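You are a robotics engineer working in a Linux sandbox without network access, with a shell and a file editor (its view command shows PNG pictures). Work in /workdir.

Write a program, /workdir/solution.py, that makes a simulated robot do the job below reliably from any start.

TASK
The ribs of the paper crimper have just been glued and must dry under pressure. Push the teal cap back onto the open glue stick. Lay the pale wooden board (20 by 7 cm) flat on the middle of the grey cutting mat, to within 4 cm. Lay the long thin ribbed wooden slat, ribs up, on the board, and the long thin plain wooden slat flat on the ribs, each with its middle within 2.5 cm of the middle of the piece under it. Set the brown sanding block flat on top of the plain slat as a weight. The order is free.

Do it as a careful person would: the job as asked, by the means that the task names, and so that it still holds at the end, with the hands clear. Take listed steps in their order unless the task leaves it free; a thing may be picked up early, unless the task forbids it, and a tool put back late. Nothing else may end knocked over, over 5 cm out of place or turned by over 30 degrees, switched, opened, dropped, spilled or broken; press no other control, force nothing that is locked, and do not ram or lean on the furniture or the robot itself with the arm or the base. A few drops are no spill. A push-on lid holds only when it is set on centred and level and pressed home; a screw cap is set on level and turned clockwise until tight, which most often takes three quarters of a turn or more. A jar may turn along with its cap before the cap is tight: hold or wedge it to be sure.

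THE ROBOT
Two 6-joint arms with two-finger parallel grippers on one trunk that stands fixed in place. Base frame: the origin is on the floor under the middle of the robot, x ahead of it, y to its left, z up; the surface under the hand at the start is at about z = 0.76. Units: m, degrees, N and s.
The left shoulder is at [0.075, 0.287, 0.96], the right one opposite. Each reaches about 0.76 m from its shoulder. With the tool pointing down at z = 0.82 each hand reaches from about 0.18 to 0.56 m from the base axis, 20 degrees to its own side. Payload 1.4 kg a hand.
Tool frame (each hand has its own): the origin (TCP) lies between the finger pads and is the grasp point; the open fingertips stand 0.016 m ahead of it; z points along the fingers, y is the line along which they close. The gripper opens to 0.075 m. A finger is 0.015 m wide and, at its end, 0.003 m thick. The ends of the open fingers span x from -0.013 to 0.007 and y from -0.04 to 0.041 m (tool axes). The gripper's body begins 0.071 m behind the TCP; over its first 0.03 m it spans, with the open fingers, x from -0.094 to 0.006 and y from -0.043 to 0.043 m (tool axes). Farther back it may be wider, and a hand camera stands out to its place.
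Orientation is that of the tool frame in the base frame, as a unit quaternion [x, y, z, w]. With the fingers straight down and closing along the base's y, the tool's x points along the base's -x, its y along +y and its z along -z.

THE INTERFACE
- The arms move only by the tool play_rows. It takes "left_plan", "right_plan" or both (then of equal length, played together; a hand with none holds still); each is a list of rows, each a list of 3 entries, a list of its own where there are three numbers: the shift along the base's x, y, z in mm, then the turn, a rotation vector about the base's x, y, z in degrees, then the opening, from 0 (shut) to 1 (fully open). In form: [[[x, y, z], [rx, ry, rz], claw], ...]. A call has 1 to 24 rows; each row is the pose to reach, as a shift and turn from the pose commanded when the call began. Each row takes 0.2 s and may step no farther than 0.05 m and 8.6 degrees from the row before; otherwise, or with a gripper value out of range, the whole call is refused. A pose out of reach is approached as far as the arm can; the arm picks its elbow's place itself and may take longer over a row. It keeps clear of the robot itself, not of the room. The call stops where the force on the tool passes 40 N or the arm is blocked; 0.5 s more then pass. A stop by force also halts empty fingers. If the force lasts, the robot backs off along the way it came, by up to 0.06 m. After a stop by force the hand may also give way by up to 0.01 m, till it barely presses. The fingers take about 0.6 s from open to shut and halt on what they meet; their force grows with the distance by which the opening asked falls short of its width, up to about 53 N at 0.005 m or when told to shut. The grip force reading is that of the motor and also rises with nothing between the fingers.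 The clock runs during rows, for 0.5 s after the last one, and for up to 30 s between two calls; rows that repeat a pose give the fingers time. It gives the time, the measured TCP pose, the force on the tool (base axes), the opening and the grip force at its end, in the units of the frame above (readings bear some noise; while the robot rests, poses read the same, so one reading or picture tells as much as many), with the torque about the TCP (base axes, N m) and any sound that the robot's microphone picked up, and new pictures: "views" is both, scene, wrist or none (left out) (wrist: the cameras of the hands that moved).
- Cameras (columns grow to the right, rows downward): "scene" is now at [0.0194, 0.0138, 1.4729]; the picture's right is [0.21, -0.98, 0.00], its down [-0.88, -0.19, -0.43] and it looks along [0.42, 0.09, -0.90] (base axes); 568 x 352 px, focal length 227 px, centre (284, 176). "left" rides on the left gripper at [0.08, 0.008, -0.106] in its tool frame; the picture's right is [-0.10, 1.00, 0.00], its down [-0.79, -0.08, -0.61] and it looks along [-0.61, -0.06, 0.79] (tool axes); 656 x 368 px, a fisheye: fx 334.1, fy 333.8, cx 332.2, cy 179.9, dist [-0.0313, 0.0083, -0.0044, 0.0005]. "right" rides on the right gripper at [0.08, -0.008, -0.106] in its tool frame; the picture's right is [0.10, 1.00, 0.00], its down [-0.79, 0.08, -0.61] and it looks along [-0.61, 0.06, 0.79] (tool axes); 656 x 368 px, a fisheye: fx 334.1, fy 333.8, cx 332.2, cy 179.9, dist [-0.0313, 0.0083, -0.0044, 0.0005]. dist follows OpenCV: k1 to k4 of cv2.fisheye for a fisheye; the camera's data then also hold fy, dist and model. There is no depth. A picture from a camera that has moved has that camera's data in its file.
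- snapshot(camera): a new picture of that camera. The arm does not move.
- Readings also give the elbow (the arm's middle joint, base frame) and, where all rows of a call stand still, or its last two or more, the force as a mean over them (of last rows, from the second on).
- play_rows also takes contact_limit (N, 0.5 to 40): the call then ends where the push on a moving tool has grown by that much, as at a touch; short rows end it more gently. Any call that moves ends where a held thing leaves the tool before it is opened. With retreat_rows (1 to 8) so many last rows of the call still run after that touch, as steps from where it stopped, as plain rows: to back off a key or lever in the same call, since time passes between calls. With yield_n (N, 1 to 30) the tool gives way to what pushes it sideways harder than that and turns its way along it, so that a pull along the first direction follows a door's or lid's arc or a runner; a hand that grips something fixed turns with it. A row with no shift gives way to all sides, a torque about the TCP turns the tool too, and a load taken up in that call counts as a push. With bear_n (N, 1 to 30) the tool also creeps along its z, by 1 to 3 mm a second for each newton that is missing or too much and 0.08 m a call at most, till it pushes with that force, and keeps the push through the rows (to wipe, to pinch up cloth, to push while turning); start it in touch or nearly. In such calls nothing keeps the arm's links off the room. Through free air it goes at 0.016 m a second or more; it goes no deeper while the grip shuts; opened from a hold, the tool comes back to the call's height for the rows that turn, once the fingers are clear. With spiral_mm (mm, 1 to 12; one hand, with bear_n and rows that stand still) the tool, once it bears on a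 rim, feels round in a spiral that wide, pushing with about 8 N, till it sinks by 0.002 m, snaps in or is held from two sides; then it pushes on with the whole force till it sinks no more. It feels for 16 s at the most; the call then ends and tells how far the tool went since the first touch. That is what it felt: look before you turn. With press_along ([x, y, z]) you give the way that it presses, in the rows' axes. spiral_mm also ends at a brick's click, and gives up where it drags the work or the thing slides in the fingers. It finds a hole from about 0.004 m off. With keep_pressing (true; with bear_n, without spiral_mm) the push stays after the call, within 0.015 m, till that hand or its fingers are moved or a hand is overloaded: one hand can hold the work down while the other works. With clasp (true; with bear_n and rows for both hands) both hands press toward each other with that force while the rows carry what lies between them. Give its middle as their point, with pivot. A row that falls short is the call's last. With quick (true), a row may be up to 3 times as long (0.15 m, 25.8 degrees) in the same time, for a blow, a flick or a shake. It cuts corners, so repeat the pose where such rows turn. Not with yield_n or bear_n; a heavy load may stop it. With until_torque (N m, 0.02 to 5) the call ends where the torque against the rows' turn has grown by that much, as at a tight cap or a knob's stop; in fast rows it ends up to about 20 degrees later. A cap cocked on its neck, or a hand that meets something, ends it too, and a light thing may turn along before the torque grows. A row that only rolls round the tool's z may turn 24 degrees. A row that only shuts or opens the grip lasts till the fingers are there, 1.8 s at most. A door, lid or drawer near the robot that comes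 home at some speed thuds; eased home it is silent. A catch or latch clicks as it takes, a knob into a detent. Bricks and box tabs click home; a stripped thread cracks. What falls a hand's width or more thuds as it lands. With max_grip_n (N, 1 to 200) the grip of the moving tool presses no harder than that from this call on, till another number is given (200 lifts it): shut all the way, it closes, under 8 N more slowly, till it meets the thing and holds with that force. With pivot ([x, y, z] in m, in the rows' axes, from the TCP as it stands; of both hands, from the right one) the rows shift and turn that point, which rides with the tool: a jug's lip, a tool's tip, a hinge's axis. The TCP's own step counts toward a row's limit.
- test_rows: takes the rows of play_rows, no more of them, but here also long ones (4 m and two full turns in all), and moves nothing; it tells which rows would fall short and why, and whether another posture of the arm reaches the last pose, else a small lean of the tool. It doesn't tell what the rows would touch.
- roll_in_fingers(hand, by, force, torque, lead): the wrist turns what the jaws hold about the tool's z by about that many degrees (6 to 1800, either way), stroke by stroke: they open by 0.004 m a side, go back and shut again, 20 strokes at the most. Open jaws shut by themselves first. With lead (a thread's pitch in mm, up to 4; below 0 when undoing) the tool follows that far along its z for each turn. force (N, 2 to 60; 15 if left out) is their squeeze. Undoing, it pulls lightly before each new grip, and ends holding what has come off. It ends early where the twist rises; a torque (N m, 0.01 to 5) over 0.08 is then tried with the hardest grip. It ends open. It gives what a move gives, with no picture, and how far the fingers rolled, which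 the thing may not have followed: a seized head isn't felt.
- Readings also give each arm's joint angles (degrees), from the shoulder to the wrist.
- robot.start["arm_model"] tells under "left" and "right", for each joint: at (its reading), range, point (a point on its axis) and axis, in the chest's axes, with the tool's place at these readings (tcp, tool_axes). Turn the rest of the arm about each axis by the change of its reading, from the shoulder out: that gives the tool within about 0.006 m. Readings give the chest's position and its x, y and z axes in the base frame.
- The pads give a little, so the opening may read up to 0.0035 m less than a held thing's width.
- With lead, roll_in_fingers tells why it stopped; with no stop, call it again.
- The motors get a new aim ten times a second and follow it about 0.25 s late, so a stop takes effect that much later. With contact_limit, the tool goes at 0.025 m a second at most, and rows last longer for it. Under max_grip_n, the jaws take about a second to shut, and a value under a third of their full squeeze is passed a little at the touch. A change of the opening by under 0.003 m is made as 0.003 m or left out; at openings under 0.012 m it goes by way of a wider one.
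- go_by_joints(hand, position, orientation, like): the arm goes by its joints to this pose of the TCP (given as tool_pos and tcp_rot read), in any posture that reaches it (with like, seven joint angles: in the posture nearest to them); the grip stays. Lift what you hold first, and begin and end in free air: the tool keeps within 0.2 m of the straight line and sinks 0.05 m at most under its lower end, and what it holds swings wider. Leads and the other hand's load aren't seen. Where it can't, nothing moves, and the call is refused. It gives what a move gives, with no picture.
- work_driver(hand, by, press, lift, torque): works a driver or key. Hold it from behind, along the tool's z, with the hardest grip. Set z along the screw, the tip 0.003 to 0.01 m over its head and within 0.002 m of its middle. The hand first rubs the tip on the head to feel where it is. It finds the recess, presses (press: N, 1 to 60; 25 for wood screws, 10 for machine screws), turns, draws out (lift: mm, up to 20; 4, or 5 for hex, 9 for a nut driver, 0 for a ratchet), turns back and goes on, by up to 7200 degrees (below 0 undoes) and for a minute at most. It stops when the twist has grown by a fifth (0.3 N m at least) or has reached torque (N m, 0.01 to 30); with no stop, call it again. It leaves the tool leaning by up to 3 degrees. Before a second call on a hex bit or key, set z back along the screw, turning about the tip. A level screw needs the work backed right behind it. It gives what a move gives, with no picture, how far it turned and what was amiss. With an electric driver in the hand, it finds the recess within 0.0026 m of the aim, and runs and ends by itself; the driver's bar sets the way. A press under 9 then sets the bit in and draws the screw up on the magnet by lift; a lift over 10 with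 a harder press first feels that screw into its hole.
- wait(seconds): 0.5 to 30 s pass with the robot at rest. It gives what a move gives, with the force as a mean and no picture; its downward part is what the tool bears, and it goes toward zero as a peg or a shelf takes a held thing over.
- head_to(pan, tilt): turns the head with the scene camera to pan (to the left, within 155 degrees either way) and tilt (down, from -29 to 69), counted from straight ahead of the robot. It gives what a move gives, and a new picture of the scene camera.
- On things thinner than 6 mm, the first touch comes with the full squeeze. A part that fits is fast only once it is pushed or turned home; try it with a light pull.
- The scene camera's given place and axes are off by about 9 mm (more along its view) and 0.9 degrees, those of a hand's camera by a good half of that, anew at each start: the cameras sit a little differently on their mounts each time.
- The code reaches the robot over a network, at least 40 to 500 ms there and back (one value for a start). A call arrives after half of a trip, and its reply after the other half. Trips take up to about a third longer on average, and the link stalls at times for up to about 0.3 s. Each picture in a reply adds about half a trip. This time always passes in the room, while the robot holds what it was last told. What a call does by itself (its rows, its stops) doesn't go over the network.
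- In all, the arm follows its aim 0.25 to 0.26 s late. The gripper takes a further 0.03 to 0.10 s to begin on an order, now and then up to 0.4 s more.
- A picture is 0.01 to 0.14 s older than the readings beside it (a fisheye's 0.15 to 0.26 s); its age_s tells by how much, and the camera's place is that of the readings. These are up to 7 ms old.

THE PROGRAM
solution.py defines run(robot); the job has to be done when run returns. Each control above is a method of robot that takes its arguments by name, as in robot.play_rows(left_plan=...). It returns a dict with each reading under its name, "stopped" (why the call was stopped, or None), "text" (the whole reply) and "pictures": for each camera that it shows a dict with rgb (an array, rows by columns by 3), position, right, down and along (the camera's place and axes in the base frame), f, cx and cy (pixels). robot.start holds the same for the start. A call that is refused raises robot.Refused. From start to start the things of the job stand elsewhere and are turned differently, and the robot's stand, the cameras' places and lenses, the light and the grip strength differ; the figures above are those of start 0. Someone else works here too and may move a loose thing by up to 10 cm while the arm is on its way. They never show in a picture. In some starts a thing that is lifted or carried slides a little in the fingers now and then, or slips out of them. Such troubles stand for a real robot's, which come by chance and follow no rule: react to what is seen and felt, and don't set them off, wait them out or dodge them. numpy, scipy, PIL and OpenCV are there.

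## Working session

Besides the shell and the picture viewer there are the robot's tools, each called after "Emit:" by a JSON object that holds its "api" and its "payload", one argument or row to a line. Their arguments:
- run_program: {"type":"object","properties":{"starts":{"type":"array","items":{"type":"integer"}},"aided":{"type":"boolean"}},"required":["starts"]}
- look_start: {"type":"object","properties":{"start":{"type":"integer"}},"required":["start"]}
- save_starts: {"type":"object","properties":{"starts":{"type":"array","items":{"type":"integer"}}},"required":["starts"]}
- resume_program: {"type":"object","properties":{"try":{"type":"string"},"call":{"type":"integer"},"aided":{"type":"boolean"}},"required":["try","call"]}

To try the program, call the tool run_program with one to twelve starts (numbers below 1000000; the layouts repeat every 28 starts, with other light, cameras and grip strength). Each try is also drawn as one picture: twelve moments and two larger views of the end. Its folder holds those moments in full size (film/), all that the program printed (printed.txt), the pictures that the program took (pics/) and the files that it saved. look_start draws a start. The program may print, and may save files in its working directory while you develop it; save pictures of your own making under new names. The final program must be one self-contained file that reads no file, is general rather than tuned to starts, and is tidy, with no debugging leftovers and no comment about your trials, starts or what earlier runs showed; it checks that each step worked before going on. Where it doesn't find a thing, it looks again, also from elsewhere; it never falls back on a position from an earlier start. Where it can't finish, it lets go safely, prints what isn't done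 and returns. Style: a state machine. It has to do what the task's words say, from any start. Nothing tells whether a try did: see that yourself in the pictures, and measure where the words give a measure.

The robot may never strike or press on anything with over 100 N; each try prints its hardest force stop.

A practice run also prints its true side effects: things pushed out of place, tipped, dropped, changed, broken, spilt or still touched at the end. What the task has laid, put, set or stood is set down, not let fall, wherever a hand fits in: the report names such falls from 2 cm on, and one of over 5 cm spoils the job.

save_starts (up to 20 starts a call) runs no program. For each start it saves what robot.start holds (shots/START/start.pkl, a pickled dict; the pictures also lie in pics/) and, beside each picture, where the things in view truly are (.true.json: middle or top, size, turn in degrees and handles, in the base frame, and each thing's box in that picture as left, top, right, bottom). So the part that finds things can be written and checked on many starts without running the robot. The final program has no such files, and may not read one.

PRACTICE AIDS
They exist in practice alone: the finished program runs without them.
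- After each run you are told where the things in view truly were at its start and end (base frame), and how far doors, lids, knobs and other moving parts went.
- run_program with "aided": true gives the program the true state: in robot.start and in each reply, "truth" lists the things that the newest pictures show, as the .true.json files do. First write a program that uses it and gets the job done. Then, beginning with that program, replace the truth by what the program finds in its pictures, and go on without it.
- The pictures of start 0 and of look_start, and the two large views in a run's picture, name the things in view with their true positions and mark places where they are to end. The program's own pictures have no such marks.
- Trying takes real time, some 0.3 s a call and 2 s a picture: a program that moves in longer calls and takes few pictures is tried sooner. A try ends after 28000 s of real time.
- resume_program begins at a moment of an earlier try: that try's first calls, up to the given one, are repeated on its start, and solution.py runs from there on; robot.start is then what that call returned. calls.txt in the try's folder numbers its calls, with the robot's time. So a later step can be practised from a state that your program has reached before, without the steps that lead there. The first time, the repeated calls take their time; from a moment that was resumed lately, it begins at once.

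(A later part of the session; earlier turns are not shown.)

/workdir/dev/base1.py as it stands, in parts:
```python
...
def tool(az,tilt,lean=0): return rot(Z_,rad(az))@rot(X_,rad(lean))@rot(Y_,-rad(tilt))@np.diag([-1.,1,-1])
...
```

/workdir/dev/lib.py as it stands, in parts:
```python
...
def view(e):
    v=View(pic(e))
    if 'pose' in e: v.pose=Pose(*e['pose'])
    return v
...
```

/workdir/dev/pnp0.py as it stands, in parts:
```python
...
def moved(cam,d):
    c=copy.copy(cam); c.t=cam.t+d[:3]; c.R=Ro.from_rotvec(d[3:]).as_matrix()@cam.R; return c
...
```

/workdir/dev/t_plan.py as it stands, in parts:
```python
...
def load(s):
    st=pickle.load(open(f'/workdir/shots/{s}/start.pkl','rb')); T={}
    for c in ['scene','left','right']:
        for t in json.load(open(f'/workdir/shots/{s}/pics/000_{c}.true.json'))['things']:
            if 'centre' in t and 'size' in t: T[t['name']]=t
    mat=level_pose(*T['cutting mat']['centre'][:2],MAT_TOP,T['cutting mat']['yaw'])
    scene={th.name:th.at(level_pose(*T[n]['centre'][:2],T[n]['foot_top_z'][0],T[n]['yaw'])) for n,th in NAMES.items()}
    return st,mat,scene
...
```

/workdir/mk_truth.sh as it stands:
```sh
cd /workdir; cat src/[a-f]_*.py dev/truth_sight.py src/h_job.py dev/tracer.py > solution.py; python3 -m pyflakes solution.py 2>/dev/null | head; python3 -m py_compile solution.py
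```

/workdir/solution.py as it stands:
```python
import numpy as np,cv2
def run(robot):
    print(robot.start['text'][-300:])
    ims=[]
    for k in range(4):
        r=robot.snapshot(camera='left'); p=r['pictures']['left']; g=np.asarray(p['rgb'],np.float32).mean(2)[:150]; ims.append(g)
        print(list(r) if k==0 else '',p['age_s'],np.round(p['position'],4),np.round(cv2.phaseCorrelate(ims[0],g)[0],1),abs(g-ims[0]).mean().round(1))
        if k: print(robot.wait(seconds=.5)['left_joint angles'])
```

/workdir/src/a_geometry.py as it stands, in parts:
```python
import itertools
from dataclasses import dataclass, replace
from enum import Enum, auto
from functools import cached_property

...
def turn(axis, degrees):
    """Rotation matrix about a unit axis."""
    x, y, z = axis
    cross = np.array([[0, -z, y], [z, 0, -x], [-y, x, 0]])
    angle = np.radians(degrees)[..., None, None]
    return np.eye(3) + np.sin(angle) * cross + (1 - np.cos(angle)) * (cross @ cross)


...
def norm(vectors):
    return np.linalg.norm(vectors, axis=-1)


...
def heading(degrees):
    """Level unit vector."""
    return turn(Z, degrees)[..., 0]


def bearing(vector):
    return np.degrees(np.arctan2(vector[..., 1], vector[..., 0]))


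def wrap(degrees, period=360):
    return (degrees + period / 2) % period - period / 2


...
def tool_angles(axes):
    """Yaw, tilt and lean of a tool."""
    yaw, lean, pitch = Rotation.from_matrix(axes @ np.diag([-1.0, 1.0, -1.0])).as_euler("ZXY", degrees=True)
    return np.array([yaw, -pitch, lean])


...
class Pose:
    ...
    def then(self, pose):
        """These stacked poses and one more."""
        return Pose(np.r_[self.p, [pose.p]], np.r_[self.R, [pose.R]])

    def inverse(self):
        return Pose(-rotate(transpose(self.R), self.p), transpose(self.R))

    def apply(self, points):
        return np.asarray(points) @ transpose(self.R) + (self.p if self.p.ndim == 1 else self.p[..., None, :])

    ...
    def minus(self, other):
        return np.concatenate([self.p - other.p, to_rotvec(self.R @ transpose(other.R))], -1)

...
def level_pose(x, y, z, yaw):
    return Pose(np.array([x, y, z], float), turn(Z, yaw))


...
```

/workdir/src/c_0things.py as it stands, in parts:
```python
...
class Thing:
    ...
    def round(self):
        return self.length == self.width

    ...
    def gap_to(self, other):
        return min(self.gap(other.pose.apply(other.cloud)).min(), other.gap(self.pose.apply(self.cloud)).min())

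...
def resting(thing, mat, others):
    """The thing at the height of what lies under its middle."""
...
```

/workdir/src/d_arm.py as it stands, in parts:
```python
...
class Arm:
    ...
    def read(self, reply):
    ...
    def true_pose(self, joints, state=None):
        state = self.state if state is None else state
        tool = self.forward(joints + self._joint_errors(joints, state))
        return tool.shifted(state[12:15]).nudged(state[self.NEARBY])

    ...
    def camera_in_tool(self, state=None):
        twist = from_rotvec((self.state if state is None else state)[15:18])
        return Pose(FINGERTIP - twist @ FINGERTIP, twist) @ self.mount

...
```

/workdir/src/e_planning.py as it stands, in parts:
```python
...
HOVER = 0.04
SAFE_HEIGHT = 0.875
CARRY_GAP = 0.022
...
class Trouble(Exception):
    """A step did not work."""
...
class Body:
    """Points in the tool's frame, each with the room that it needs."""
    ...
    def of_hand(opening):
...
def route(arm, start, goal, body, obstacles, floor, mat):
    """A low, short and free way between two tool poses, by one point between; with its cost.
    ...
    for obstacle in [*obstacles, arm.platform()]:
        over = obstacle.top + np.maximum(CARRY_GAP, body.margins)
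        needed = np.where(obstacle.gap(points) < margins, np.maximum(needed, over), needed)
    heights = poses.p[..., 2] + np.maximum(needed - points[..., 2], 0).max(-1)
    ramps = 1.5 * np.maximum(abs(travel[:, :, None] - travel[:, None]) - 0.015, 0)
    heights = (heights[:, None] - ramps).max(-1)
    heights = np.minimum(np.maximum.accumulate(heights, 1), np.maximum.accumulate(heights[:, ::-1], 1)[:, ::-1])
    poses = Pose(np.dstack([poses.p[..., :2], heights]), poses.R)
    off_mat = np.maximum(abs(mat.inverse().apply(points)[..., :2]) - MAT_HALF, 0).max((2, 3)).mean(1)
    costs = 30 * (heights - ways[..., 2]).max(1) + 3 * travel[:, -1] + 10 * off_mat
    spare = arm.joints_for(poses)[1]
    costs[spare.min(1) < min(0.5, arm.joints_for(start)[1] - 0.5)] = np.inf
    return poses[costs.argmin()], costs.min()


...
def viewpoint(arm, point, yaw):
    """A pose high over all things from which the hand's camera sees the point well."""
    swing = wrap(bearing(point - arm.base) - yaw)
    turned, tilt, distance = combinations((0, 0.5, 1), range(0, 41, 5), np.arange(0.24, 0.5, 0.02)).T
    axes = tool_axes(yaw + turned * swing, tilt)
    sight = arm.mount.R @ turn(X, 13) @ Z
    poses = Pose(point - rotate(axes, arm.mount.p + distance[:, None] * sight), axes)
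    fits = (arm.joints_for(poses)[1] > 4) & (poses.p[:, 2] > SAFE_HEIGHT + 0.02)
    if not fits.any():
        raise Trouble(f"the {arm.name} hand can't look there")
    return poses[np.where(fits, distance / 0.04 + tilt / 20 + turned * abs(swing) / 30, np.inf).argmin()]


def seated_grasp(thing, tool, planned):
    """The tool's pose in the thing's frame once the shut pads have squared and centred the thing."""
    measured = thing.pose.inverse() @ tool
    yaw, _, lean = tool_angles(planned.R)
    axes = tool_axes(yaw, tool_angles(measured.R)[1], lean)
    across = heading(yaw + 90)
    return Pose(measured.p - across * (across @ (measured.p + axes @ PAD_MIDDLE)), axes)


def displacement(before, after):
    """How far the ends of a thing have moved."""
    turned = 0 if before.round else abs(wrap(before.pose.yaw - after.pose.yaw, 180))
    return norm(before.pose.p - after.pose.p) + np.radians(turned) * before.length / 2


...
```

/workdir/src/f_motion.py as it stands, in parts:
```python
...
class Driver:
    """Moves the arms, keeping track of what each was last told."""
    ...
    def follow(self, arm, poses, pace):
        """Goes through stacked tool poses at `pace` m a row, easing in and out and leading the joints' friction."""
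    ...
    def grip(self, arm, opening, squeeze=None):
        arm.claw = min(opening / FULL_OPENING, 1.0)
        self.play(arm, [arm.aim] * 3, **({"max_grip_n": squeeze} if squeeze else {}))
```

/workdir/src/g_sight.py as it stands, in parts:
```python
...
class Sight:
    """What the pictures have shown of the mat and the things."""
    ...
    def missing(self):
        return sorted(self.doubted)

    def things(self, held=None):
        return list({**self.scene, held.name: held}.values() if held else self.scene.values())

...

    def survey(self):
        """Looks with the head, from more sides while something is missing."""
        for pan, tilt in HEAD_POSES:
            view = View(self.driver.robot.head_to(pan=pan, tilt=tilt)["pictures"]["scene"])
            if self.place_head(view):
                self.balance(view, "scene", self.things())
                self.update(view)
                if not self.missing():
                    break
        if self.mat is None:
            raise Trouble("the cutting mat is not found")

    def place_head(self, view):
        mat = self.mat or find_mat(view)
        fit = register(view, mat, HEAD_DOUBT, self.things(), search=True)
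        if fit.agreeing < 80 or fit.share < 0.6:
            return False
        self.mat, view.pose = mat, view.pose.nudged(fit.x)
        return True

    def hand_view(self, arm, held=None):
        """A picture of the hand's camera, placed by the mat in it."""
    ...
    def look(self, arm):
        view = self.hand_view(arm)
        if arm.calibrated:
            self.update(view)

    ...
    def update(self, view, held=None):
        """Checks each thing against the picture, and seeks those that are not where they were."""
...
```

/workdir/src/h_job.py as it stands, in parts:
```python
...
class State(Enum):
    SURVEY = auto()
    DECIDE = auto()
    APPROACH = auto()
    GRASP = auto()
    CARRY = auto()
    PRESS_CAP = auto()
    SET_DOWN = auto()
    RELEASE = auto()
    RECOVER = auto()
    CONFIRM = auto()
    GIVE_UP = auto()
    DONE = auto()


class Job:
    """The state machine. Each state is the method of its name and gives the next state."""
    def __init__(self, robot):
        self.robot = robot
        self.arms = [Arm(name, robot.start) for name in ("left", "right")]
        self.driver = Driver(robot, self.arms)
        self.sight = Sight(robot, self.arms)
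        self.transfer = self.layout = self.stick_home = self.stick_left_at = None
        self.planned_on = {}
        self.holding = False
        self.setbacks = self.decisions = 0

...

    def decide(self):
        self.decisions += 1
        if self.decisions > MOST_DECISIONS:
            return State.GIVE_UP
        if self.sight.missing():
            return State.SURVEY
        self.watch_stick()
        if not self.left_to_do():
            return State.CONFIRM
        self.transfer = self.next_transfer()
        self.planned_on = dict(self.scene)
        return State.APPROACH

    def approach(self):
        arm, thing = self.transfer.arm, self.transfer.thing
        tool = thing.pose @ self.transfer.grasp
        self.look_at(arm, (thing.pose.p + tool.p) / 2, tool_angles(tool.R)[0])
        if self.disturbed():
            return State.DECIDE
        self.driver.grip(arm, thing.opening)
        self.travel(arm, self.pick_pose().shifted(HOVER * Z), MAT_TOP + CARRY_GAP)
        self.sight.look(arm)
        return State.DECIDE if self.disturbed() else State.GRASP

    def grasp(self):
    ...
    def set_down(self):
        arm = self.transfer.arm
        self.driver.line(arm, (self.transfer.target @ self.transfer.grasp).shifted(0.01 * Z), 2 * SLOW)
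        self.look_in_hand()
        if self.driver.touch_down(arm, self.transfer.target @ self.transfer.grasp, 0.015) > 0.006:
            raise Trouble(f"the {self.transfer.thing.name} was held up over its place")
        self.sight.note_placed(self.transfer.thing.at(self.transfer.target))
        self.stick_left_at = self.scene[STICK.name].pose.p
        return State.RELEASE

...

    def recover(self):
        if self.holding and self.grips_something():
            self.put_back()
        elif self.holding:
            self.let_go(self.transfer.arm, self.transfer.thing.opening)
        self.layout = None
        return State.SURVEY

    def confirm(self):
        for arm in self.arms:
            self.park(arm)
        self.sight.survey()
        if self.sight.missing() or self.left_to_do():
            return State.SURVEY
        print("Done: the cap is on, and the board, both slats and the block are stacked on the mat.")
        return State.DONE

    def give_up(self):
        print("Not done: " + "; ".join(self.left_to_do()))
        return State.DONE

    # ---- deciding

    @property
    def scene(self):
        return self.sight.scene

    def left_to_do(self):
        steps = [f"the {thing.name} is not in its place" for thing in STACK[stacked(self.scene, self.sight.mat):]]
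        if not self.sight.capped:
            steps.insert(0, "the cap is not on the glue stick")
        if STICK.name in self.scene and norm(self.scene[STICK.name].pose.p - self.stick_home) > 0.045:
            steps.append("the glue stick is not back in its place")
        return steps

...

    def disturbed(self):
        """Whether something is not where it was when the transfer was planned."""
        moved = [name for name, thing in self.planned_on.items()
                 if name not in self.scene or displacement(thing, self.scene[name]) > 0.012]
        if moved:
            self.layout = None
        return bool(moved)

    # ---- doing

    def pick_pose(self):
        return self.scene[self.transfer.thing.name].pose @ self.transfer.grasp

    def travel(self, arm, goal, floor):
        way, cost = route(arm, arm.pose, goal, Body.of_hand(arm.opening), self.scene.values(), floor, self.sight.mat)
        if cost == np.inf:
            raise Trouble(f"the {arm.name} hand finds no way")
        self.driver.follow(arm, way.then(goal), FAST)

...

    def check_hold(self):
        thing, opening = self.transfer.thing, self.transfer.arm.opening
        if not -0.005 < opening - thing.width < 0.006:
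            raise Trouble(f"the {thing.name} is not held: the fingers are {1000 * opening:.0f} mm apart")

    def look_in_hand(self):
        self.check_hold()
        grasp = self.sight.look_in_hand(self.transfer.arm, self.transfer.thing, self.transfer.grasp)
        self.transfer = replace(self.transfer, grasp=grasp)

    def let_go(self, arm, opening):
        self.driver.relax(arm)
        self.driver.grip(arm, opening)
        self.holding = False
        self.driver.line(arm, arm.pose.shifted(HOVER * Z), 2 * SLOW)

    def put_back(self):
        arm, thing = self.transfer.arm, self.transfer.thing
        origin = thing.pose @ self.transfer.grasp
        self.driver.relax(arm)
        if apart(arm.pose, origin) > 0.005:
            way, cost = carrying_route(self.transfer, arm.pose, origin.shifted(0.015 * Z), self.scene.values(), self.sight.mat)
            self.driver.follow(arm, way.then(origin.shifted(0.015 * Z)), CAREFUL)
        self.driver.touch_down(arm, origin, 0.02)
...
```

```bash
cd /workdir && cp -r src old/src_ctx4 && python3 - <<'E'
import re
p='src/h_job.py'; s=open(p).read()
s=s.replace("""    SURVEY = auto()
""","""    SURVEY = auto()
    SEARCH = auto()
""")
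s=s.replace("Sight(robot, self.arms)","Sight(self.driver)")
a=s.index("    def survey(self):"); b=s.index("    def decide(self):")
s=s[:a]+'''    def survey(self):
        for arm in self.arms:
            self.park(arm)
        self.sight.survey()
        return State.SEARCH

    def search(self):
        """Looks with the hands till both arms are calibrated and all things are found."""
        mat, lost = self.sight.mat, [self.scene[name] for name in self.sight.missing() if name in self.scene]
        for points in ([thing.pose.p for thing in lost], *lookouts(mat)):
            for point in points:
                arm = self.arms[int(point[1] < mat.p[1])]
                if self.sight.missing() or not arm.calibrated:
                    self.look_at(arm, point, bearing(point - arm.base))
        if self.sight.missing():
            raise Trouble("not found: " + ", ".join(self.sight.missing()))
        if not all(arm.calibrated for arm in self.arms):
            raise Trouble("a hand's camera does not make out the mat")
        return State.DECIDE

'''+s[b:]
s=s.replace('''        self.look_at(arm, (thing.pose.p + tool.p) / 2, tool_angles(tool.R)[0])
        if self.disturbed():
            return State.DECIDE
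''','''        self.park(self.other(arm))
        self.look_at(arm, (thing.pose.p + tool.p) / 2, tool_angles(tool.R)[0])
        if self.disturbed():
            return State.DECIDE
''')
s=s.replace("""self.transfer.target @ self.transfer.grasp, 0.015) > 0.006:""","""self.transfer.target @ self.transfer.grasp, 0.015) > 0.016:""")
a=s.index("    def recover(self):"); b=s.index("    def confirm(self):")
s=s[:a]+'''    def recover(self):
        self.free_hand()
        self.layout = None
        return State.SURVEY

'''+s[b:]
s=s.replace('''        if self.sight.missing() or self.left_to_do():
            return State.SURVEY
''','''        if self.sight.missing() or self.left_to_do():
            return State.SEARCH
''')
s=s.replace('''    def give_up(self):
        print("Not done: " + "; ".join(self.left_to_do()))
''','''    def give_up(self):
        for step in (self.free_hand, *(partial(self.park, arm) for arm in self.arms)):
            with suppress(Trouble, self.robot.Refused):
                step()
        print("Not done: " + ("; ".join(self.left_to_do()) or "the last check"))
''')
s=s.replace('''        if STICK.name in self.scene and norm(self.scene[STICK.name].pose.p - self.stick_home) > 0.045:''','''        if self.stick_home is not None and norm(self.scene[STICK.name].pose.p - self.stick_home) > 0.045:''')
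a=s.index("    def disturbed(self):"); b=s.index("    # ---- doing")
s=s[:a]+'''    def moved(self):
        """The things that are not where they were when the transfer was planned, as they lay then."""
        return [thing for name, thing in self.planned_on.items()
                if name in self.sight.missing() or displacement(thing, self.scene[name]) > 0.012]

    def disturbed(self):
        if self.moved():
            self.layout = None
        return bool(self.moved())

'''+s[b:]
a=s.index("    def travel(self"); b=s.index("    def check_hold(self):")
s=s[:a]+'''    def other(self, arm):
        return self.arms[arm is self.arms[0]]

    def travel(self, arm, goal, floor):
        floor = SAFE_HEIGHT if self.sight.missing() else floor
        way, cost = route(arm, arm.pose, goal, Body.of_hand(arm.opening), self.scene.values(), floor, self.sight.mat)
        if cost == np.inf:
            raise Trouble(f"the {arm.name} hand finds no way")
        self.driver.follow(arm, way.then(goal), FAST)

    def park(self, arm):
        if norm(arm.pose.p - PARKED[arm.name].p) > 0.04:
            self.travel(arm, PARKED[arm.name], MAT_TOP + HOVER)

    def look_at(self, arm, point, yaw):
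        """Looks at the point from above, if the arm gets there."""
        pose = viewpoint(arm, point, yaw)
        if pose is not None:
            self.park(self.other(arm))
            self.travel(arm, pose, MAT_TOP + CARRY_GAP)
            if arm.claw < 1:
                self.driver.grip(arm, FULL_OPENING)
            self.sight.look(arm)

'''+s[b:]
s=s.replace('''        self.transfer = replace(self.transfer, grasp=grasp)

''','''        self.transfer = replace(self.transfer, grasp=grasp)
        placed = self.transfer.thing.at(self.transfer.target)
        for thing in self.moved():
            if thing.name != placed.name and min(placed.gap_to(thing), placed.gap_to(self.scene[thing.name])) < 0.01:
                raise Trouble(f"the {thing.name} has been moved")

    def free_hand(self):
        if self.holding and self.transfer.arm.opening > 0.004:
            self.put_back()
        elif self.holding:
            arm, thing = self.transfer.arm, self.transfer.thing
            self.sight.note_lost(thing.at(arm.pose @ self.transfer.grasp.inverse()))
            self.let_go(arm, thing.opening)

''')
open(p,'w').write(s)

p='src/a_geometry.py'; s=open(p).read()
s=s.replace("import itertools\n","import itertools\nfrom contextlib import suppress\n").replace("from functools import cached_property","from functools import cached_property, partial")
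open(p,'w').write(s)

p='src/g_sight.py'; s=open(p).read()
s=s.replace('''    def survey(self):''','''    def note_lost(self, thing):
        """The thing has left the hand at this pose, and may lie under it."""
        fallen = thing.at(level_pose(*thing.pose.p[:2], MAT_TOP, thing.pose.yaw))
        self.scene[thing.name] = resting(fallen, self.mat, [other for other in self.things() if other.name != thing.name])
        self.doubted.add(thing.name)

    def survey(self):''')
open(p,'w').write(s)

p='src/e_planning.py'; s=open(p).read()
s=s.replace('''    off_mat = np.maximum(abs(mat.inverse().apply(points)[..., :2]) - MAT_HALF, 0).max((2, 3)).mean(1)
    costs = 30 * (heights - ways[..., 2]).max(1) + 3 * travel[:, -1] + 10 * off_mat
''','''    costs = 30 * (heights - ways[..., 2]).max(1) + 3 * travel[:, -1]
    if mat is not None:
        costs += 10 * np.maximum(abs(mat.inverse().apply(points)[..., :2]) - MAT_HALF, 0).max((2, 3)).mean(1)
''')
s=s.replace('''    """A pose high over all things from which the hand's camera sees the point well."""''','''    """A pose high over all things from which the hand's camera sees the point well; None if there is none."""''')
s=s.replace('''    if not fits.any():
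        raise Trouble(f"the {arm.name} hand can't look there")
    return poses[np.where(fits, distance / 0.04 + tilt / 20 + turned * abs(swing) / 30, np.inf).argmin()]
''','''    costs = np.where(fits, distance / 0.04 + tilt / 20 + turned * abs(swing) / 30, np.inf)
    return poses[costs.argmin()] if fits.any() else None


def lookouts(mat):
    """Points for the hands to look at: the two halves of the mat, then more and more of its surroundings."""
    rings = ((0.12, (1, -1)), (0.03, (1, -1)), (0.2, (1, 0.45, 1.55, -1, -0.45, -1.55)))
    lengthwise = wrap(mat.yaw, 180) + 90
    return [[mat.p + radius * heading(lengthwise + 90 * (quarter - 1)) for quarter in quarters] for radius, quarters in rings]
''')
open(p,'w').write(s)
E
python3 - <<'E'
import json
for s in (0,20,5):
    for t in json.load(open(f'/workdir/shots/{s}/pics/000_scene.true.json'))['things']:
        print(s,t['name'],t.get('centre'),t.get('size'),t.get('yaw'))
E
ls runs/013_start4 runs/013_start4/* | head -40
```

```text
0 glue stick [0.377, -0.049, 0.806] [0.025, 0.025, 0.089] -26.0
0 scrap board [0.427, -0.136, 0.768] [0.2, 0.06, 0.012] -153.0
0 cutting mat None [0.3, 0.45] -45.0
0 three-rib crimper slat [0.612, -0.062, 0.762] [0.292, 0.02, 0.005] 45.0
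0 spare slat [0.359, 0.261, 0.762] [0.292, 0.02, 0.003] 45.0
0 sanding block [0.443, 0.122, 0.777] [0.11, 0.062, 0.03] 43.0
0 glue stick cap [0.262, -0.021, 0.774] [0.026, 0.025, 0.024] -45.0
0 cutting mat [0.446, 0.019, 0.761] [0.322, 0.474, 0.002] -45.0
20 glue stick [0.359, 0.035, 0.806] [0.025, 0.025, 0.089] 52.0
20 scrap board [0.415, -0.085, 0.768] [0.2, 0.06, 0.012] 164.0
20 cutting mat None [0.3, 0.45] -90.0
20 three-rib crimper slat [0.542, -0.309, 0.762] [0.292, 0.02, 0.005] 0.0
20 spare slat [0.388, 0.274, 0.762] [0.292, 0.02, 0.003] 0.0
20 sanding block [0.573, 0.077, 0.777] [0.11, 0.062, 0.03] 113.0
20 glue stick cap [0.32, 0.1, 0.774] [0.026, 0.025, 0.024] -90.0
20 cutting mat [0.479, -0.002, 0.761] [0.322, 0.474, 0.002] -90.0
20 pen button [0.268, -0.397, 0.767] None None
20 ballpoint pen [0.333, -0.407, 0.768] [0.122, 0.015, 0.017] 171.0
5 glue stick [0.346, -0.027, 0.806] [0.025, 0.025, 0.089] 134.0
5 scrap board [0.411, -0.186, 0.768] [0.2, 0.06, 0.012] -43.0
5 cutting mat None [0.3, 0.45] -45.0
5 three-rib crimper slat [0.645, -0.189, 0.762] [0.292, 0.02, 0.005] 45.0
5 spare slat [0.273, 0.106, 0.762] [0.292, 0.02, 0.003] 45.0
5 sanding block [0.583, 0.091, 0.777] [0.11, 0.062, 0.03] 158.0
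5 glue stick cap [0.297, -0.056, 0.774] [0.026, 0.025, 0.024] -45.0
5 cutting mat [0.482, -0.017, 0.761] [0.322, 0.474, 0.002] -45.0
runs/013_start4/calls.txt
runs/013_start4/film.png
runs/013_start4/log.pkl
runs/013_start4/out.txt
runs/013_start4/printed.txt
runs/013_start4/solution.py

runs/013_start4:
calls.txt
film
film.png
log.pkl
out.txt
pics
printed.txt
solution.py

runs/013_start4/film:
00_0s.png
01_54s.png
02_107s.png
03_153s.png
04_234s.png
05_366s.png
06_523s.png
07_656s.png
08_789s.png
09_904s.png
10_1041s.png
11_1175s.png

runs/013_start4/pics:
000_left.json
000_left.png
000_right.json
000_right.png
000_scene.json
000_scene.png
005_scene.json
005_scene.png
```

View /workdir/start0/pics/000_scene.png

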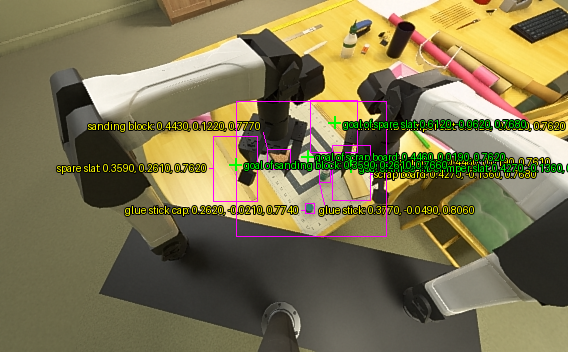

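```bash
cd /workdir && python3 - <<'E'
p='src/e_planning.py'; s=open(p).read()
a=s.index("def lookouts(mat):"); b=s.index("def seated_grasp")
s=s[:a]+'''def lookouts(mat):
    """Points for the hands to look at: the two sides of the mat, its middle, and all round it."""
    rings = ((0.12, (0, 180)), (0.03, (0, 180)), (0.24, range(0, 360, 45)))
    return [mat.apply(radius * heading(angle)) for radius, angles in rings for angle in angles]


'''+s[b:]
open(p,'w').write(s)
p='src/h_job.py'; s=open(p).read()
s=s.replace('''        mat, lost = self.sight.mat, [self.scene[name] for name in self.sight.missing() if name in self.scene]
        for points in ([thing.pose.p for thing in lost], *lookouts(mat)):
            for point in points:
                arm = self.arms[int(point[1] < mat.p[1])]
                if self.sight.missing() or not arm.calibrated:
                    self.look_at(arm, point, bearing(point - arm.base))
''','''        last_seen = [self.scene[name].pose.p for name in self.sight.missing() if name in self.scene]
        for point in last_seen + lookouts(self.sight.mat):
            arm = self.arms[int(point[1] < self.sight.mat.p[1])]
            if self.sight.missing() or not arm.calibrated:
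                self.look_at(arm, point, bearing(point - arm.base))
''')
s=s.replace('''        self.park(self.other(arm))
        self.look_at(arm, (thing.pose.p + tool.p) / 2''','''        self.park(self.other(arm))
        self.look_at(arm, (thing.pose.p + tool.p) / 2''')
open(p,'w').write(s)
E
cat > dev/tracer.py <<'E'


# ======================= development only
import pickle,time
np.set_printoptions(precision=3,suppress=True,linewidth=200)
NAMES={'scrap board':BOARD,'three-rib crimper slat':RIBBED,'spare slat':PLAIN,'sanding block':BLOCK,'glue stick':STICK,'glue stick cap':CAP}
OUT=open('out.txt','w'); LOG=[]; STATE=['']; TRUTH={}; LASTPIC={}; JOB=[]; CLOCK=[0,0]
def say(*a): print(*a,file=OUT,flush=True)
class Spy:
    def __init__(s,robot):
        s.r=robot; s.start=robot.start; s.Refused=robot.Refused; s.note(robot.start)
    def note(s,r):
        s.fresh=[t['name'] for t in r.get('truth') or [] if 'centre' in t and 'size' in t]
        TRUTH.update({t['name']:t for t in r.get('truth') or [] if 'centre' in t and 'size' in t})
        LASTPIC.update(r.get('pictures') or {}); CLOCK[0]=r.get('time_s',CLOCK[0])
    def __getattr__(s,n):
        def call(**k):
            CLOCK[1]+=1; r=getattr(s.r,n)(**k); s.note(r); return r
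        return call
def _true(name,S):
    k=next(k for k,v in NAMES.items() if v.name==name)
    if k not in TRUTH or 'cutting mat' not in TRUTH: return None
    t,m=TRUTH[k],TRUTH['cutting mat']; tm=level_pose(*m['centre'][:2],MAT_TOP,m['yaw'])
    return S.mat@level_pose(0,0,0,round((tm.yaw-S.mat.yaw)/180)*180)@tm.inverse()@level_pose(*t['centre'],t['yaw']),t.get('tilt',0)
def _err(th,S):
    r=_true(th.name,S)
    if r is None: return None
    c=th.pose.apply([0,0,(.089 if th.name==STICK.name else th.height)/2]); ax=np.eye(3) if th.round else r[0].R
    return np.r_[(c-r[0].p)@ax*1e3,0 if th.round else wrap(th.pose.yaw-r[0].yaw,180),r[1]]
def _wrap():
    for st in State:
        n=st.name.lower()
        if hasattr(Job,n):
            def w(self,f=getattr(Job,n),n=n):
                STATE[0]=n; t0=time.time(); JOB[:]=[self]
                try: r=f(self)
                except Exception as e: say('!!',n,repr(e),'call',CLOCK[1]); raise
                if n=='decide' and r is State.APPROACH:
                    t=self.transfer; a=tool_angles(t.grasp.R)
                    say(f'== {t.thing.name} {t.arm.name} tilt {a[1]:.0f} lean {a[2]:.0f} off {t.grasp.p[0]*np.cos(np.radians(a[0]))*1e3:.0f} cost {t.cost:.1f}',t.thing.pose.p,'%.0f'%t.thing.pose.yaw,'->',t.target.p,'%.0f'%t.target.yaw,'%.0fs'%(time.time()-t0),'t=%.0f call %d'%tuple(CLOCK))
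                if n=='approach' and r is State.DECIDE: say('   disturbed',[(t.name,round(displacement(t,self.scene[t.name])*1e3)) for t in self.moved()])
                if n=='release':
                    t=self.transfer; e=_err(t.thing.at(t.target),self.sight)
                    if e is not None: say('   placed (target-true)',e.round(1))
                return r
            setattr(Job,n,w)
    def entry(S,cam,view,held,arm):
        pic=dict(LASTPIC[cam]); pic['rgb']=cv2.imencode('.png',np.asarray(pic['rgb'],np.uint8))[1].tobytes()
        e=dict(tag=STATE[0],cam=cam,pic=pic,T=dict(TRUTH),pose=(view.pose.p,view.pose.R),capped=S.capped,mat=(S.mat.p,S.mat.R),call=CLOCK[1],
               scene={n:(t.pose.p,t.pose.R) for n,t in S.scene.items()},doubted=set(S.doubted),hidden=np.packbits(view.hidden>.5),whites=dict(S.whites),held=None)
        if arm:
            c=arm.camera_in_tool(); e.update(tool=(arm.pose.p,arm.pose.R),mount=(c.p,c.R),opening=arm.opening,joints=arm.joints)
            if held: g=held.pose.inverse()@arm.pose; e['held']=(held.name,g.p,g.R)
        LOG.append(e); return len(LOG)-1
    NOTE=['']
    f3=Arm.learn
    def learn(self,view,mat,things):
        p0=self.pose; f=f3(self,view,mat,things); j=self.pose.minus(p0)
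        NOTE[0]=f'{f.agreeing}/{f.expected} j{norm(j[:3])*1e3:.1f}'; return f
    Arm.learn=learn
    f4=Sight.hand_view
    def hv(self,arm,held=None):
        v=f4(self,arm,held); v.k=entry(self,arm.name,v,held,arm); v.cam=arm.name
        if not arm.calibrated: say('   look',v.k,arm.name[0],'uncalibrated',NOTE[0])
        return v
    Sight.hand_view=hv
    f6=Sight.place_head
    def ph(self,view):
        ok=f6(self,view); NOTE[0]=''
        if self.mat is not None: view.k=entry(self,'scene',view,None,None); view.cam='scene'
        if not ok: say('   head not placed')
        return ok
    Sight.place_head=ph
    f5=Sight.update
    def up(self,view,held=None):
        before=dict(self.scene); f5(self,view,held); o=[]; j=JOB[0]
        for n,t in self.scene.items():
            if held and n==held.name: t=held
            elif n in before and displacement(before[n],t)>.006: o.append(f'~{n[:6]}{displacement(before[n],t)*1e3:.0f}')
            e=_err(t,self); cur=j.transfer and j.transfer.thing.name==n
            if e is not None and (cur or (abs(e)>[10,6,3.5,3,3]).any()): o.append(f'{"*" if cur else ""}{n[:6]}{e.round(1 if cur else 0)}')
        if held: o.append('op%.1f'%(j.transfer.arm.opening*1e3))
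        say('   look',view.k,view.cam[0],STATE[0][:5],NOTE[0],*o,self.missing() or '')
    Sight.update=up
    f0=Driver.touch_down
    def td(self,arm,goal,deepest):
        r=f0(self,arm,goal,deepest); say('   touch',((arm.pose.p-goal.p)@turn(Z,tool_angles(goal.R)[0])*1e3).round(1),'aim depth %.1f'%((arm.true_pose(arm.aim).p[2]-goal.p[2])*1e3),'F',arm.force); return r
    Driver.touch_down=td
    f2=Driver.press
    def pr(self,arm,pose,more):
        f2(self,arm,pose,more); say('   press',((arm.pose.p-pose.p)@turn(Z,tool_angles(pose.R)[0])*1e3).round(1),(arm.aim-arm.joints).round(1)[1:4],'F',arm.force)
    Driver.press=pr
    f1=Driver.read
    def rd(self,reply):
        f1(self,reply)
        if reply.get('heard') or reply.get('stopped'): say('   HEARD/STOP',STATE[0],reply.get('heard'),reply.get('stopped'),reply['time_s'],[a.force for a in self.arms],[a.opening for a in self.arms])
    Driver.read=rd
_wrap()
def run(robot):
    try: Job(Spy(robot)).run()
    finally: pickle.dump(LOG,open('log.pkl','wb')); say('end t=%.0f call %d'%tuple(CLOCK))
E
cat > mk_dev.sh <<'E'
cd /workdir; cat src/*.py dev/tracer.py > solution.py; python3 -m py_compile solution.py
E
cat > mk_final.sh <<'E'
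cd /workdir; cat src/*.py > solution.py; python3 -m py_compile solution.py
E
sh mk_dev.sh; wc solution.py
```

```text
 1941 10254 91208 solution.py
```

Emit:
{"api": "run_program", "payload": {
  "starts": [0,3],
  "aided": true
}}

```text
start 0: the program ran to its end; ended at 419 s after 208 calls; force stops 0; side effects: none; picture: runs/017_start0/film.png
truly, at the start (base frame, m): glue stick middle [0.377, -0.049, 0.806], turned -26.0 degrees; scrap board middle [0.427, -0.136, 0.768], turned -153.0 degrees; cutting mat top [0.446, 0.019, 0.762], turned -45.0 degrees; three-rib crimper slat middle [0.612, -0.062, 0.762], turned 45.0 degrees; spare slat middle [0.359, 0.261, 0.762], turned 45.0 degrees; sanding block middle [0.443, 0.122, 0.777], turned 43.0 degrees; glue stick cap middle [0.262, -0.021, 0.774], turned -45.0 degrees; cutting mat middle [0.446, 0.019, 0.761], turned -45.0 degrees
truly, at the end (base frame, m): glue stick middle [0.377, -0.049, 0.806], turned -26.0 degrees; scrap board middle [0.455, 0.028, 0.768], turned 161.0 degrees; cutting mat top [0.446, 0.018, 0.762], turned -45.0 degrees; three-rib crimper slat middle [0.456, 0.028, 0.776], turned -19.0 degrees; spare slat middle [0.455, 0.028, 0.78], turned -20.0 degrees; sanding block middle [0.454, 0.028, 0.797], turned -20.0 degrees; glue stick cap middle [0.377, -0.049, 0.844], turned 2.0 degrees; ballpoint pen middle [0.629, -0.371, 0.768], turned -144.0 degrees; finished prop bag middle [0.601, 0.53, 0.783]
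truly, parts that move: pen button slides from 0 (shut) to 5 (open) mm: -0 at the start, -0 to -0 on the way, -0 at the end; spring clamp arm turns from 0 (shut) to 36 (open) degrees: -0 at the start, -0 to -0 on the way, -0 at the end; spring clamp arm turns from 0 (shut) to 36 (open) degrees: -0 at the start, -0 to -0 on the way, -0 at the end; spring clamp arm turns from 0 (shut) to 36 (open) degrees: -0 at the start, -0 to -0 on the way, -0 at the end
Done: the cap is on, and the board, both slats and the block are stacked on the mat.

start 3: the program ran to its end; ended at 438 s after 213 calls; force stops 0; side effects: none; picture: runs/017_start3/film.png
truly, at the start (base frame, m): glue stick middle [0.513, 0.105, 0.806], turned -107.0 degrees; scrap board middle [0.488, -0.066, 0.768], turned 58.0 degrees; cutting mat top [0.517, 0.019, 0.762], turned -45.0 degrees; three-rib crimper slat middle [0.616, -0.278, 0.762], turned 45.0 degrees; spare slat middle [0.379, 0.205, 0.762], turned 45.0 degrees; sanding block middle [0.598, 0.209, 0.777], turned 81.0 degrees; glue stick cap middle [0.332, -0.021, 0.774], turned -45.0 degrees; cutting mat middle [0.517, 0.019, 0.761], turned -45.0 degrees
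truly, at the end (base frame, m): glue stick middle [0.514, 0.105, 0.806], turned -107.0 degrees; scrap board middle [0.516, 0.005, 0.768], turned 0.0 degrees; three-rib crimper slat middle [0.517, 0.007, 0.776], turned 0.0 degrees; spare slat middle [0.519, 0.006, 0.78], turned 0.0 degrees; sanding block middle [0.517, 0.007, 0.797], turned -179.0 degrees
truly, parts that move: pen button slides from 0 (shut) to 5 (open) mm: -0 at the start, -0 to -0 on the way, -0 at the end; spring clamp arm turns from 0 (shut) to 36 (open) degrees: -0 at the start, -0 to -0 on the way, -0 at the end; spring clamp arm turns from 0 (shut) to 36 (open) degrees: -0 at the start, -0 to -0 on the way, -0 at the end; spring clamp arm turns from 0 (shut) to 36 (open) degrees: -0 at the start, -0 to -0 on the way, -0 at the end
Done: the cap is on, and the board, both slats and the block are stacked on the mat.
```

```bash
cd /workdir && cat runs/017_start0/out.txt; grep -v '^   look' runs/017_start3/out.txt | grep -v '^   touch'
```

```text
   look 0 s surve  ['ribbed slat']
   look 1 s surve  ['ribbed slat']
   look 2 s surve  
   look 3 r searc 308/308 j23.0 
   look 4 l searc 387/406 j11.5 
== cap left tilt 14 lean 0 off -2 cost 0.1 [ 0.25  -0.015  0.762] -46 -> [ 0.367 -0.044  0.832] 0 4s t=48 call 13
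   look 5 l appro 329/336 j2.0 *cap[-0.6  0.5  0.   0.   0. ] 
   look 6 l appro 176/182 j3.3 *cap[-0.3  0.5  0.   0.   0. ] 
   look 7 l carry 168/175 j1.4 *cap[-0.2  0.3 -0.1  0.   0. ] op24.8 
   look 8 l carry 256/256 j3.9 *cap[ 0.7  0.8 -0.7  0.   0. ] op24.8 
   look 9 l press 215/215 j0.4 *cap[-0.1  0.8 -0.4  0.  15. ] op24.8 
   look 10 l press 224/224 j0.9 *cap[ 0.2  0.7 -0.1  0.  15. ] op24.8 
   touch [ 1.5 -0.4 -1.2] aim depth -11.9 F [ 0.4 -1.1  4. ]
   press [ 1.4 -0.6 -3.9] [1.8 1.1 0.1] F [ 0.5 -0.7  6.2]
   press [ 1.5 -0.5 -4.7] [2.5 1.6 0.7] F [ 1.3 -2.   8.2]
   HEARD/STOP press_cap snap None 105.2 [array([-3.7,  3.8,  9.4]), array([ 0.4, -0.7, -0.8])] [0.0248, 0.075]
   press [-0.   0.5 -6. ] [3.4 1.5 1.4] F [-3.7  3.8  9.4]
   look 11 l relea 283/283 j0.8 
   look 12 l relea 330/330 j1.3 
   placed (target-true) [0.4 0.7 0.  0.  0. ]
== sanding block left tilt 14 lean 0 off -3 cost 0.5 [0.433 0.126 0.762] 42 -> [0.425 0.181 0.762] 44 11s t=118 call 53
   look 13 l appro 222/235 j2.1 *sandin[-0.4  0.3  0.  -0.1  0. ] 
   look 14 l appro 193/193 j1.6 *sandin[-1.   0.4  0.  -0.2  0. ] 
   look 15 l carry 188/189 j1.1 *sandin[ 0.1  0.5 -0.9 -0.1  1. ] op61.3 
   look 16 l carry 139/141 j0.9 *sandin[ 0.9  0.6 -0.6 -0.4  1. ] op61.3 
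   look 17 l set_d 136/138 j0.7 *sandin[ 0.9  0.1 -0.3  0.1  0. ] op61.3 
   touch [-0.3  1.  -1. ] aim depth -8.7 F [-2.5  0.3  4.1]
   look 18 l relea 179/182 j0.4 *sandin[-0.4  0.2  0.   0.   0. ] 
   look 19 l relea 239/240 j1.2 *sandin[0.1 0.2 0.  0.  0. ] 
   placed (target-true) [ 1.2 -0.6  0.   0.   0. ]
== board right tilt 20 lean 0 off -21 cost 0.4 [ 0.415 -0.131  0.762] 26 -> [0.446 0.033 0.762] -20 2s t=174 call 82
   look 20 r appro 270/272 j2.6 *board[-0.1 -0.7  0.  -0.4  0. ] 
   look 21 r appro 195/202 j4.7 *board[ 0.2 -0.7  0.  -0.4  0. ] 
   look 22 r carry 128/138 j1.1 *board[ 0.3 -0.6 -0.5 -0.5  1. ] op59.0 
   look 23 r carry 143/144 j5.0 *board[ 0.5 -0.7 -0.2  0.   1. ] op59.0 
   look 24 r set_d 151/151 j0.7 *board[ 0.9 -0.6  0.1 -0.4  0. ] op59.0 
   touch [-1.2 -0.5 -0.6] aim depth -10.5 F [-2.4 -2.6  2.4]
   look 25 r relea 192/192 j0.6 *board[ 0.4 -0.8  0.  -0.4  0. ] 
   look 26 r relea 328/328 j1.5 *board[ 0.3 -0.8  0.  -0.4  0. ] 
   placed (target-true) [-0.4 -1.2  0.  -0.4  0. ]
== ribbed slat right tilt 25 lean 0 off -64 cost 1.0 [ 0.6   -0.059  0.76 ] -135 -> [0.445 0.033 0.774] 160 2s t=233 call 112
   look 27 r appro 228/228 j3.3 *ribbed[-0.2  1.2  0.5  0.   0. ] 
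   look 28 r appro 181/182 j2.3 *ribbed[-0.1  1.1  0.5 -0.1  0. ] 
   touch [0.9 1.  0.3] aim depth -11.1 F [ 1.2 -0.7  2.5]
   look 29 r carry 155/156 j1.3 *ribbed[-0.9  0.6  1.4 -0.3  1. ] op18.1 
   look 30 r carry 289/289 j2.8 *ribbed[-0.8 -0.8  0.9 -0.5  0. ] op18.1 
   look 31 r set_d 277/277 j0.3 *ribbed[-0.7 -0.3  1.  -0.5  0. ] op18.1 
   touch [-0.3 -0.2  1. ] aim depth -10.0 F [ 0.  -0.8  3.7]
   look 32 r relea 311/313 j1.2 *ribbed[-0.6 -0.7  0.5 -0.5  0. ] 
   look 33 r relea 365/371 j2.3 *ribbed[-0.3 -0.7  0.5 -0.5  0. ] 
   placed (target-true) [-0.9 -0.5  0.5 -0.4  0. ]
== plain slat left tilt 14 lean 0 off -3 cost 0.1 [0.351 0.268 0.76 ] -136 -> [0.446 0.032 0.779] 160 3s t=290 call 143
   look 34 l appro 246/252 j2.2 *plain [-0.8  0.3 -0.5 -0.2  0. ] 
   look 35 l appro 146/146 j1.2 *plain [-1.   0.2 -0.5 -0.2  0. ] 
   touch [-1.3 -0.  -0.6] aim depth -7.4 F [-1.8  0.5  6. ]
   look 36 l carry 117/118 j0.9 *plain [ 0.8 -0.2 -1.3 -0.1  0. ] op18.3 
   look 37 l carry 246/246 j2.3 *plain [ 1.2 -0.5 -0.9 -0.3  0. ] op18.3 
   look 38 l set_d 242/242 j0.7 *plain [ 1.3 -0.1 -0.9 -0.4  1. ] op18.3 
   touch [-0.3 -0.2 -1.5] aim depth -11.9 F [0.4 0.7 4.1]
   look 39 l relea 242/242 j0.7 *plain [ 0.  -0.5  0.5  0.2  0. ] 
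   look 40 l relea 316/338 j1.8 *plain [-0.7 -0.2  0.5  0.1  0. ] 
   placed (target-true) [ 0.7 -0.4  0.5  0.5  0. ]
== sanding block left tilt 14 lean 0 off -3 cost 0.0 [0.424 0.181 0.762] 44 -> [0.444 0.033 0.782] -20 1s t=355 call 175
   look 41 l appro 222/254 j1.1 *sandin[-0.4 -0.6  0.   0.   0. ] 
   look 42 l appro 147/147 j1.2 *sandin[-1.3 -0.5  0.   0.1  0. ] 
   look 43 l carry 113/113 j0.7 *sandin[-0.2 -0.7 -0.7 -0.   1. ] op61.3 
   look 44 l carry 152/152 j2.0 *sandin[ 0.2 -0.6 -0.8 -0.1  0. ] op61.3 
   look 45 l set_d 157/158 j0.5 *sandin[ 0.4 -0.6 -0.8  0.4  0. ] op61.3 
   touch [ 0.5  0.8 -0.6] aim depth -9.9 F [ 1.3 -1.5  3.9]
   look 46 l relea 207/207 j1.1 *sandin[-1.3 -0.2  0.  -0.1  0. ] 
   look 47 l relea 317/336 j1.1 *sandin[-0.8 -0.2  0.  -0.1  0. ] 
   placed (target-true) [0.2 0.2 0.  0.1 0. ]
   look 48 s confi  *sandin[-0.8 -0.2  0.  -0.1  0. ] 
end t=419 call 208
== cap left tilt 20 lean 0 off -4 cost 0.3 [ 0.327 -0.014  0.762] -45 -> [0.508 0.112 0.832] -45 4s t=42 call 12
   press [ 1.8 -1.  -3.3] [1.1 1.  0.3] F [ 3.2 -1.   3.9]
   press [ 1.7 -0.  -3.4] [1.8 1.7 0.8] F [-1.   0.1  4.6]
   press [ 1.7  0.3 -4.1] [2.7 1.9 1.7] F [ 1.5 -0.7  9.1]
   HEARD/STOP press_cap snap None 101.4 [array([-0.5, -0.4,  9.8]), array([0.2, 0.4, 0.8])] [0.0249, 0.0751]
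   press [ 0.8 -0.5 -5. ] [3.5 2.3 2.1] F [-0.5 -0.4  9.8]
   placed (target-true) [-0.9 -0.   0.   0.   0. ]
== board right tilt 20 lean 0 off -4 cost 0.3 [ 0.483 -0.059  0.762] -122 -> [0.512 0.012 0.762] 180 19s t=115 call 53
   placed (target-true) [1.  0.  0.  0.1 0. ]
== ribbed slat right tilt 20 lean 0 off -34 cost 0.4 [ 0.61  -0.269  0.76 ] -135 -> [0.511 0.012 0.774] 180 3s t=190 call 84
   placed (target-true) [-0.6 -1.5  0.5  0.1  0. ]
== plain slat left tilt 25 lean 0 off -5 cost 0.4 [0.374 0.213 0.76 ] 45 -> [0.512 0.014 0.779] 0 5s t=246 call 114
   placed (target-true) [-2.   1.5  0.5  0.1  0. ]
== sanding block left tilt 14 lean 13 off -3 cost 3.8 [0.592 0.216 0.762] -99 -> [0.584 0.227 0.762] -60 3s t=314 call 146
   placed (target-true) [-2.1 -1.2  0.  -0.   0. ]
== sanding block left tilt 30 lean 0 off -6 cost 0.7 [0.582 0.228 0.762] -60 -> [0.514 0.014 0.782] 0 2s t=375 call 179
   placed (target-true) [-2.  -0.1  0.  -0.7  0. ]
end t=438 call 213
```

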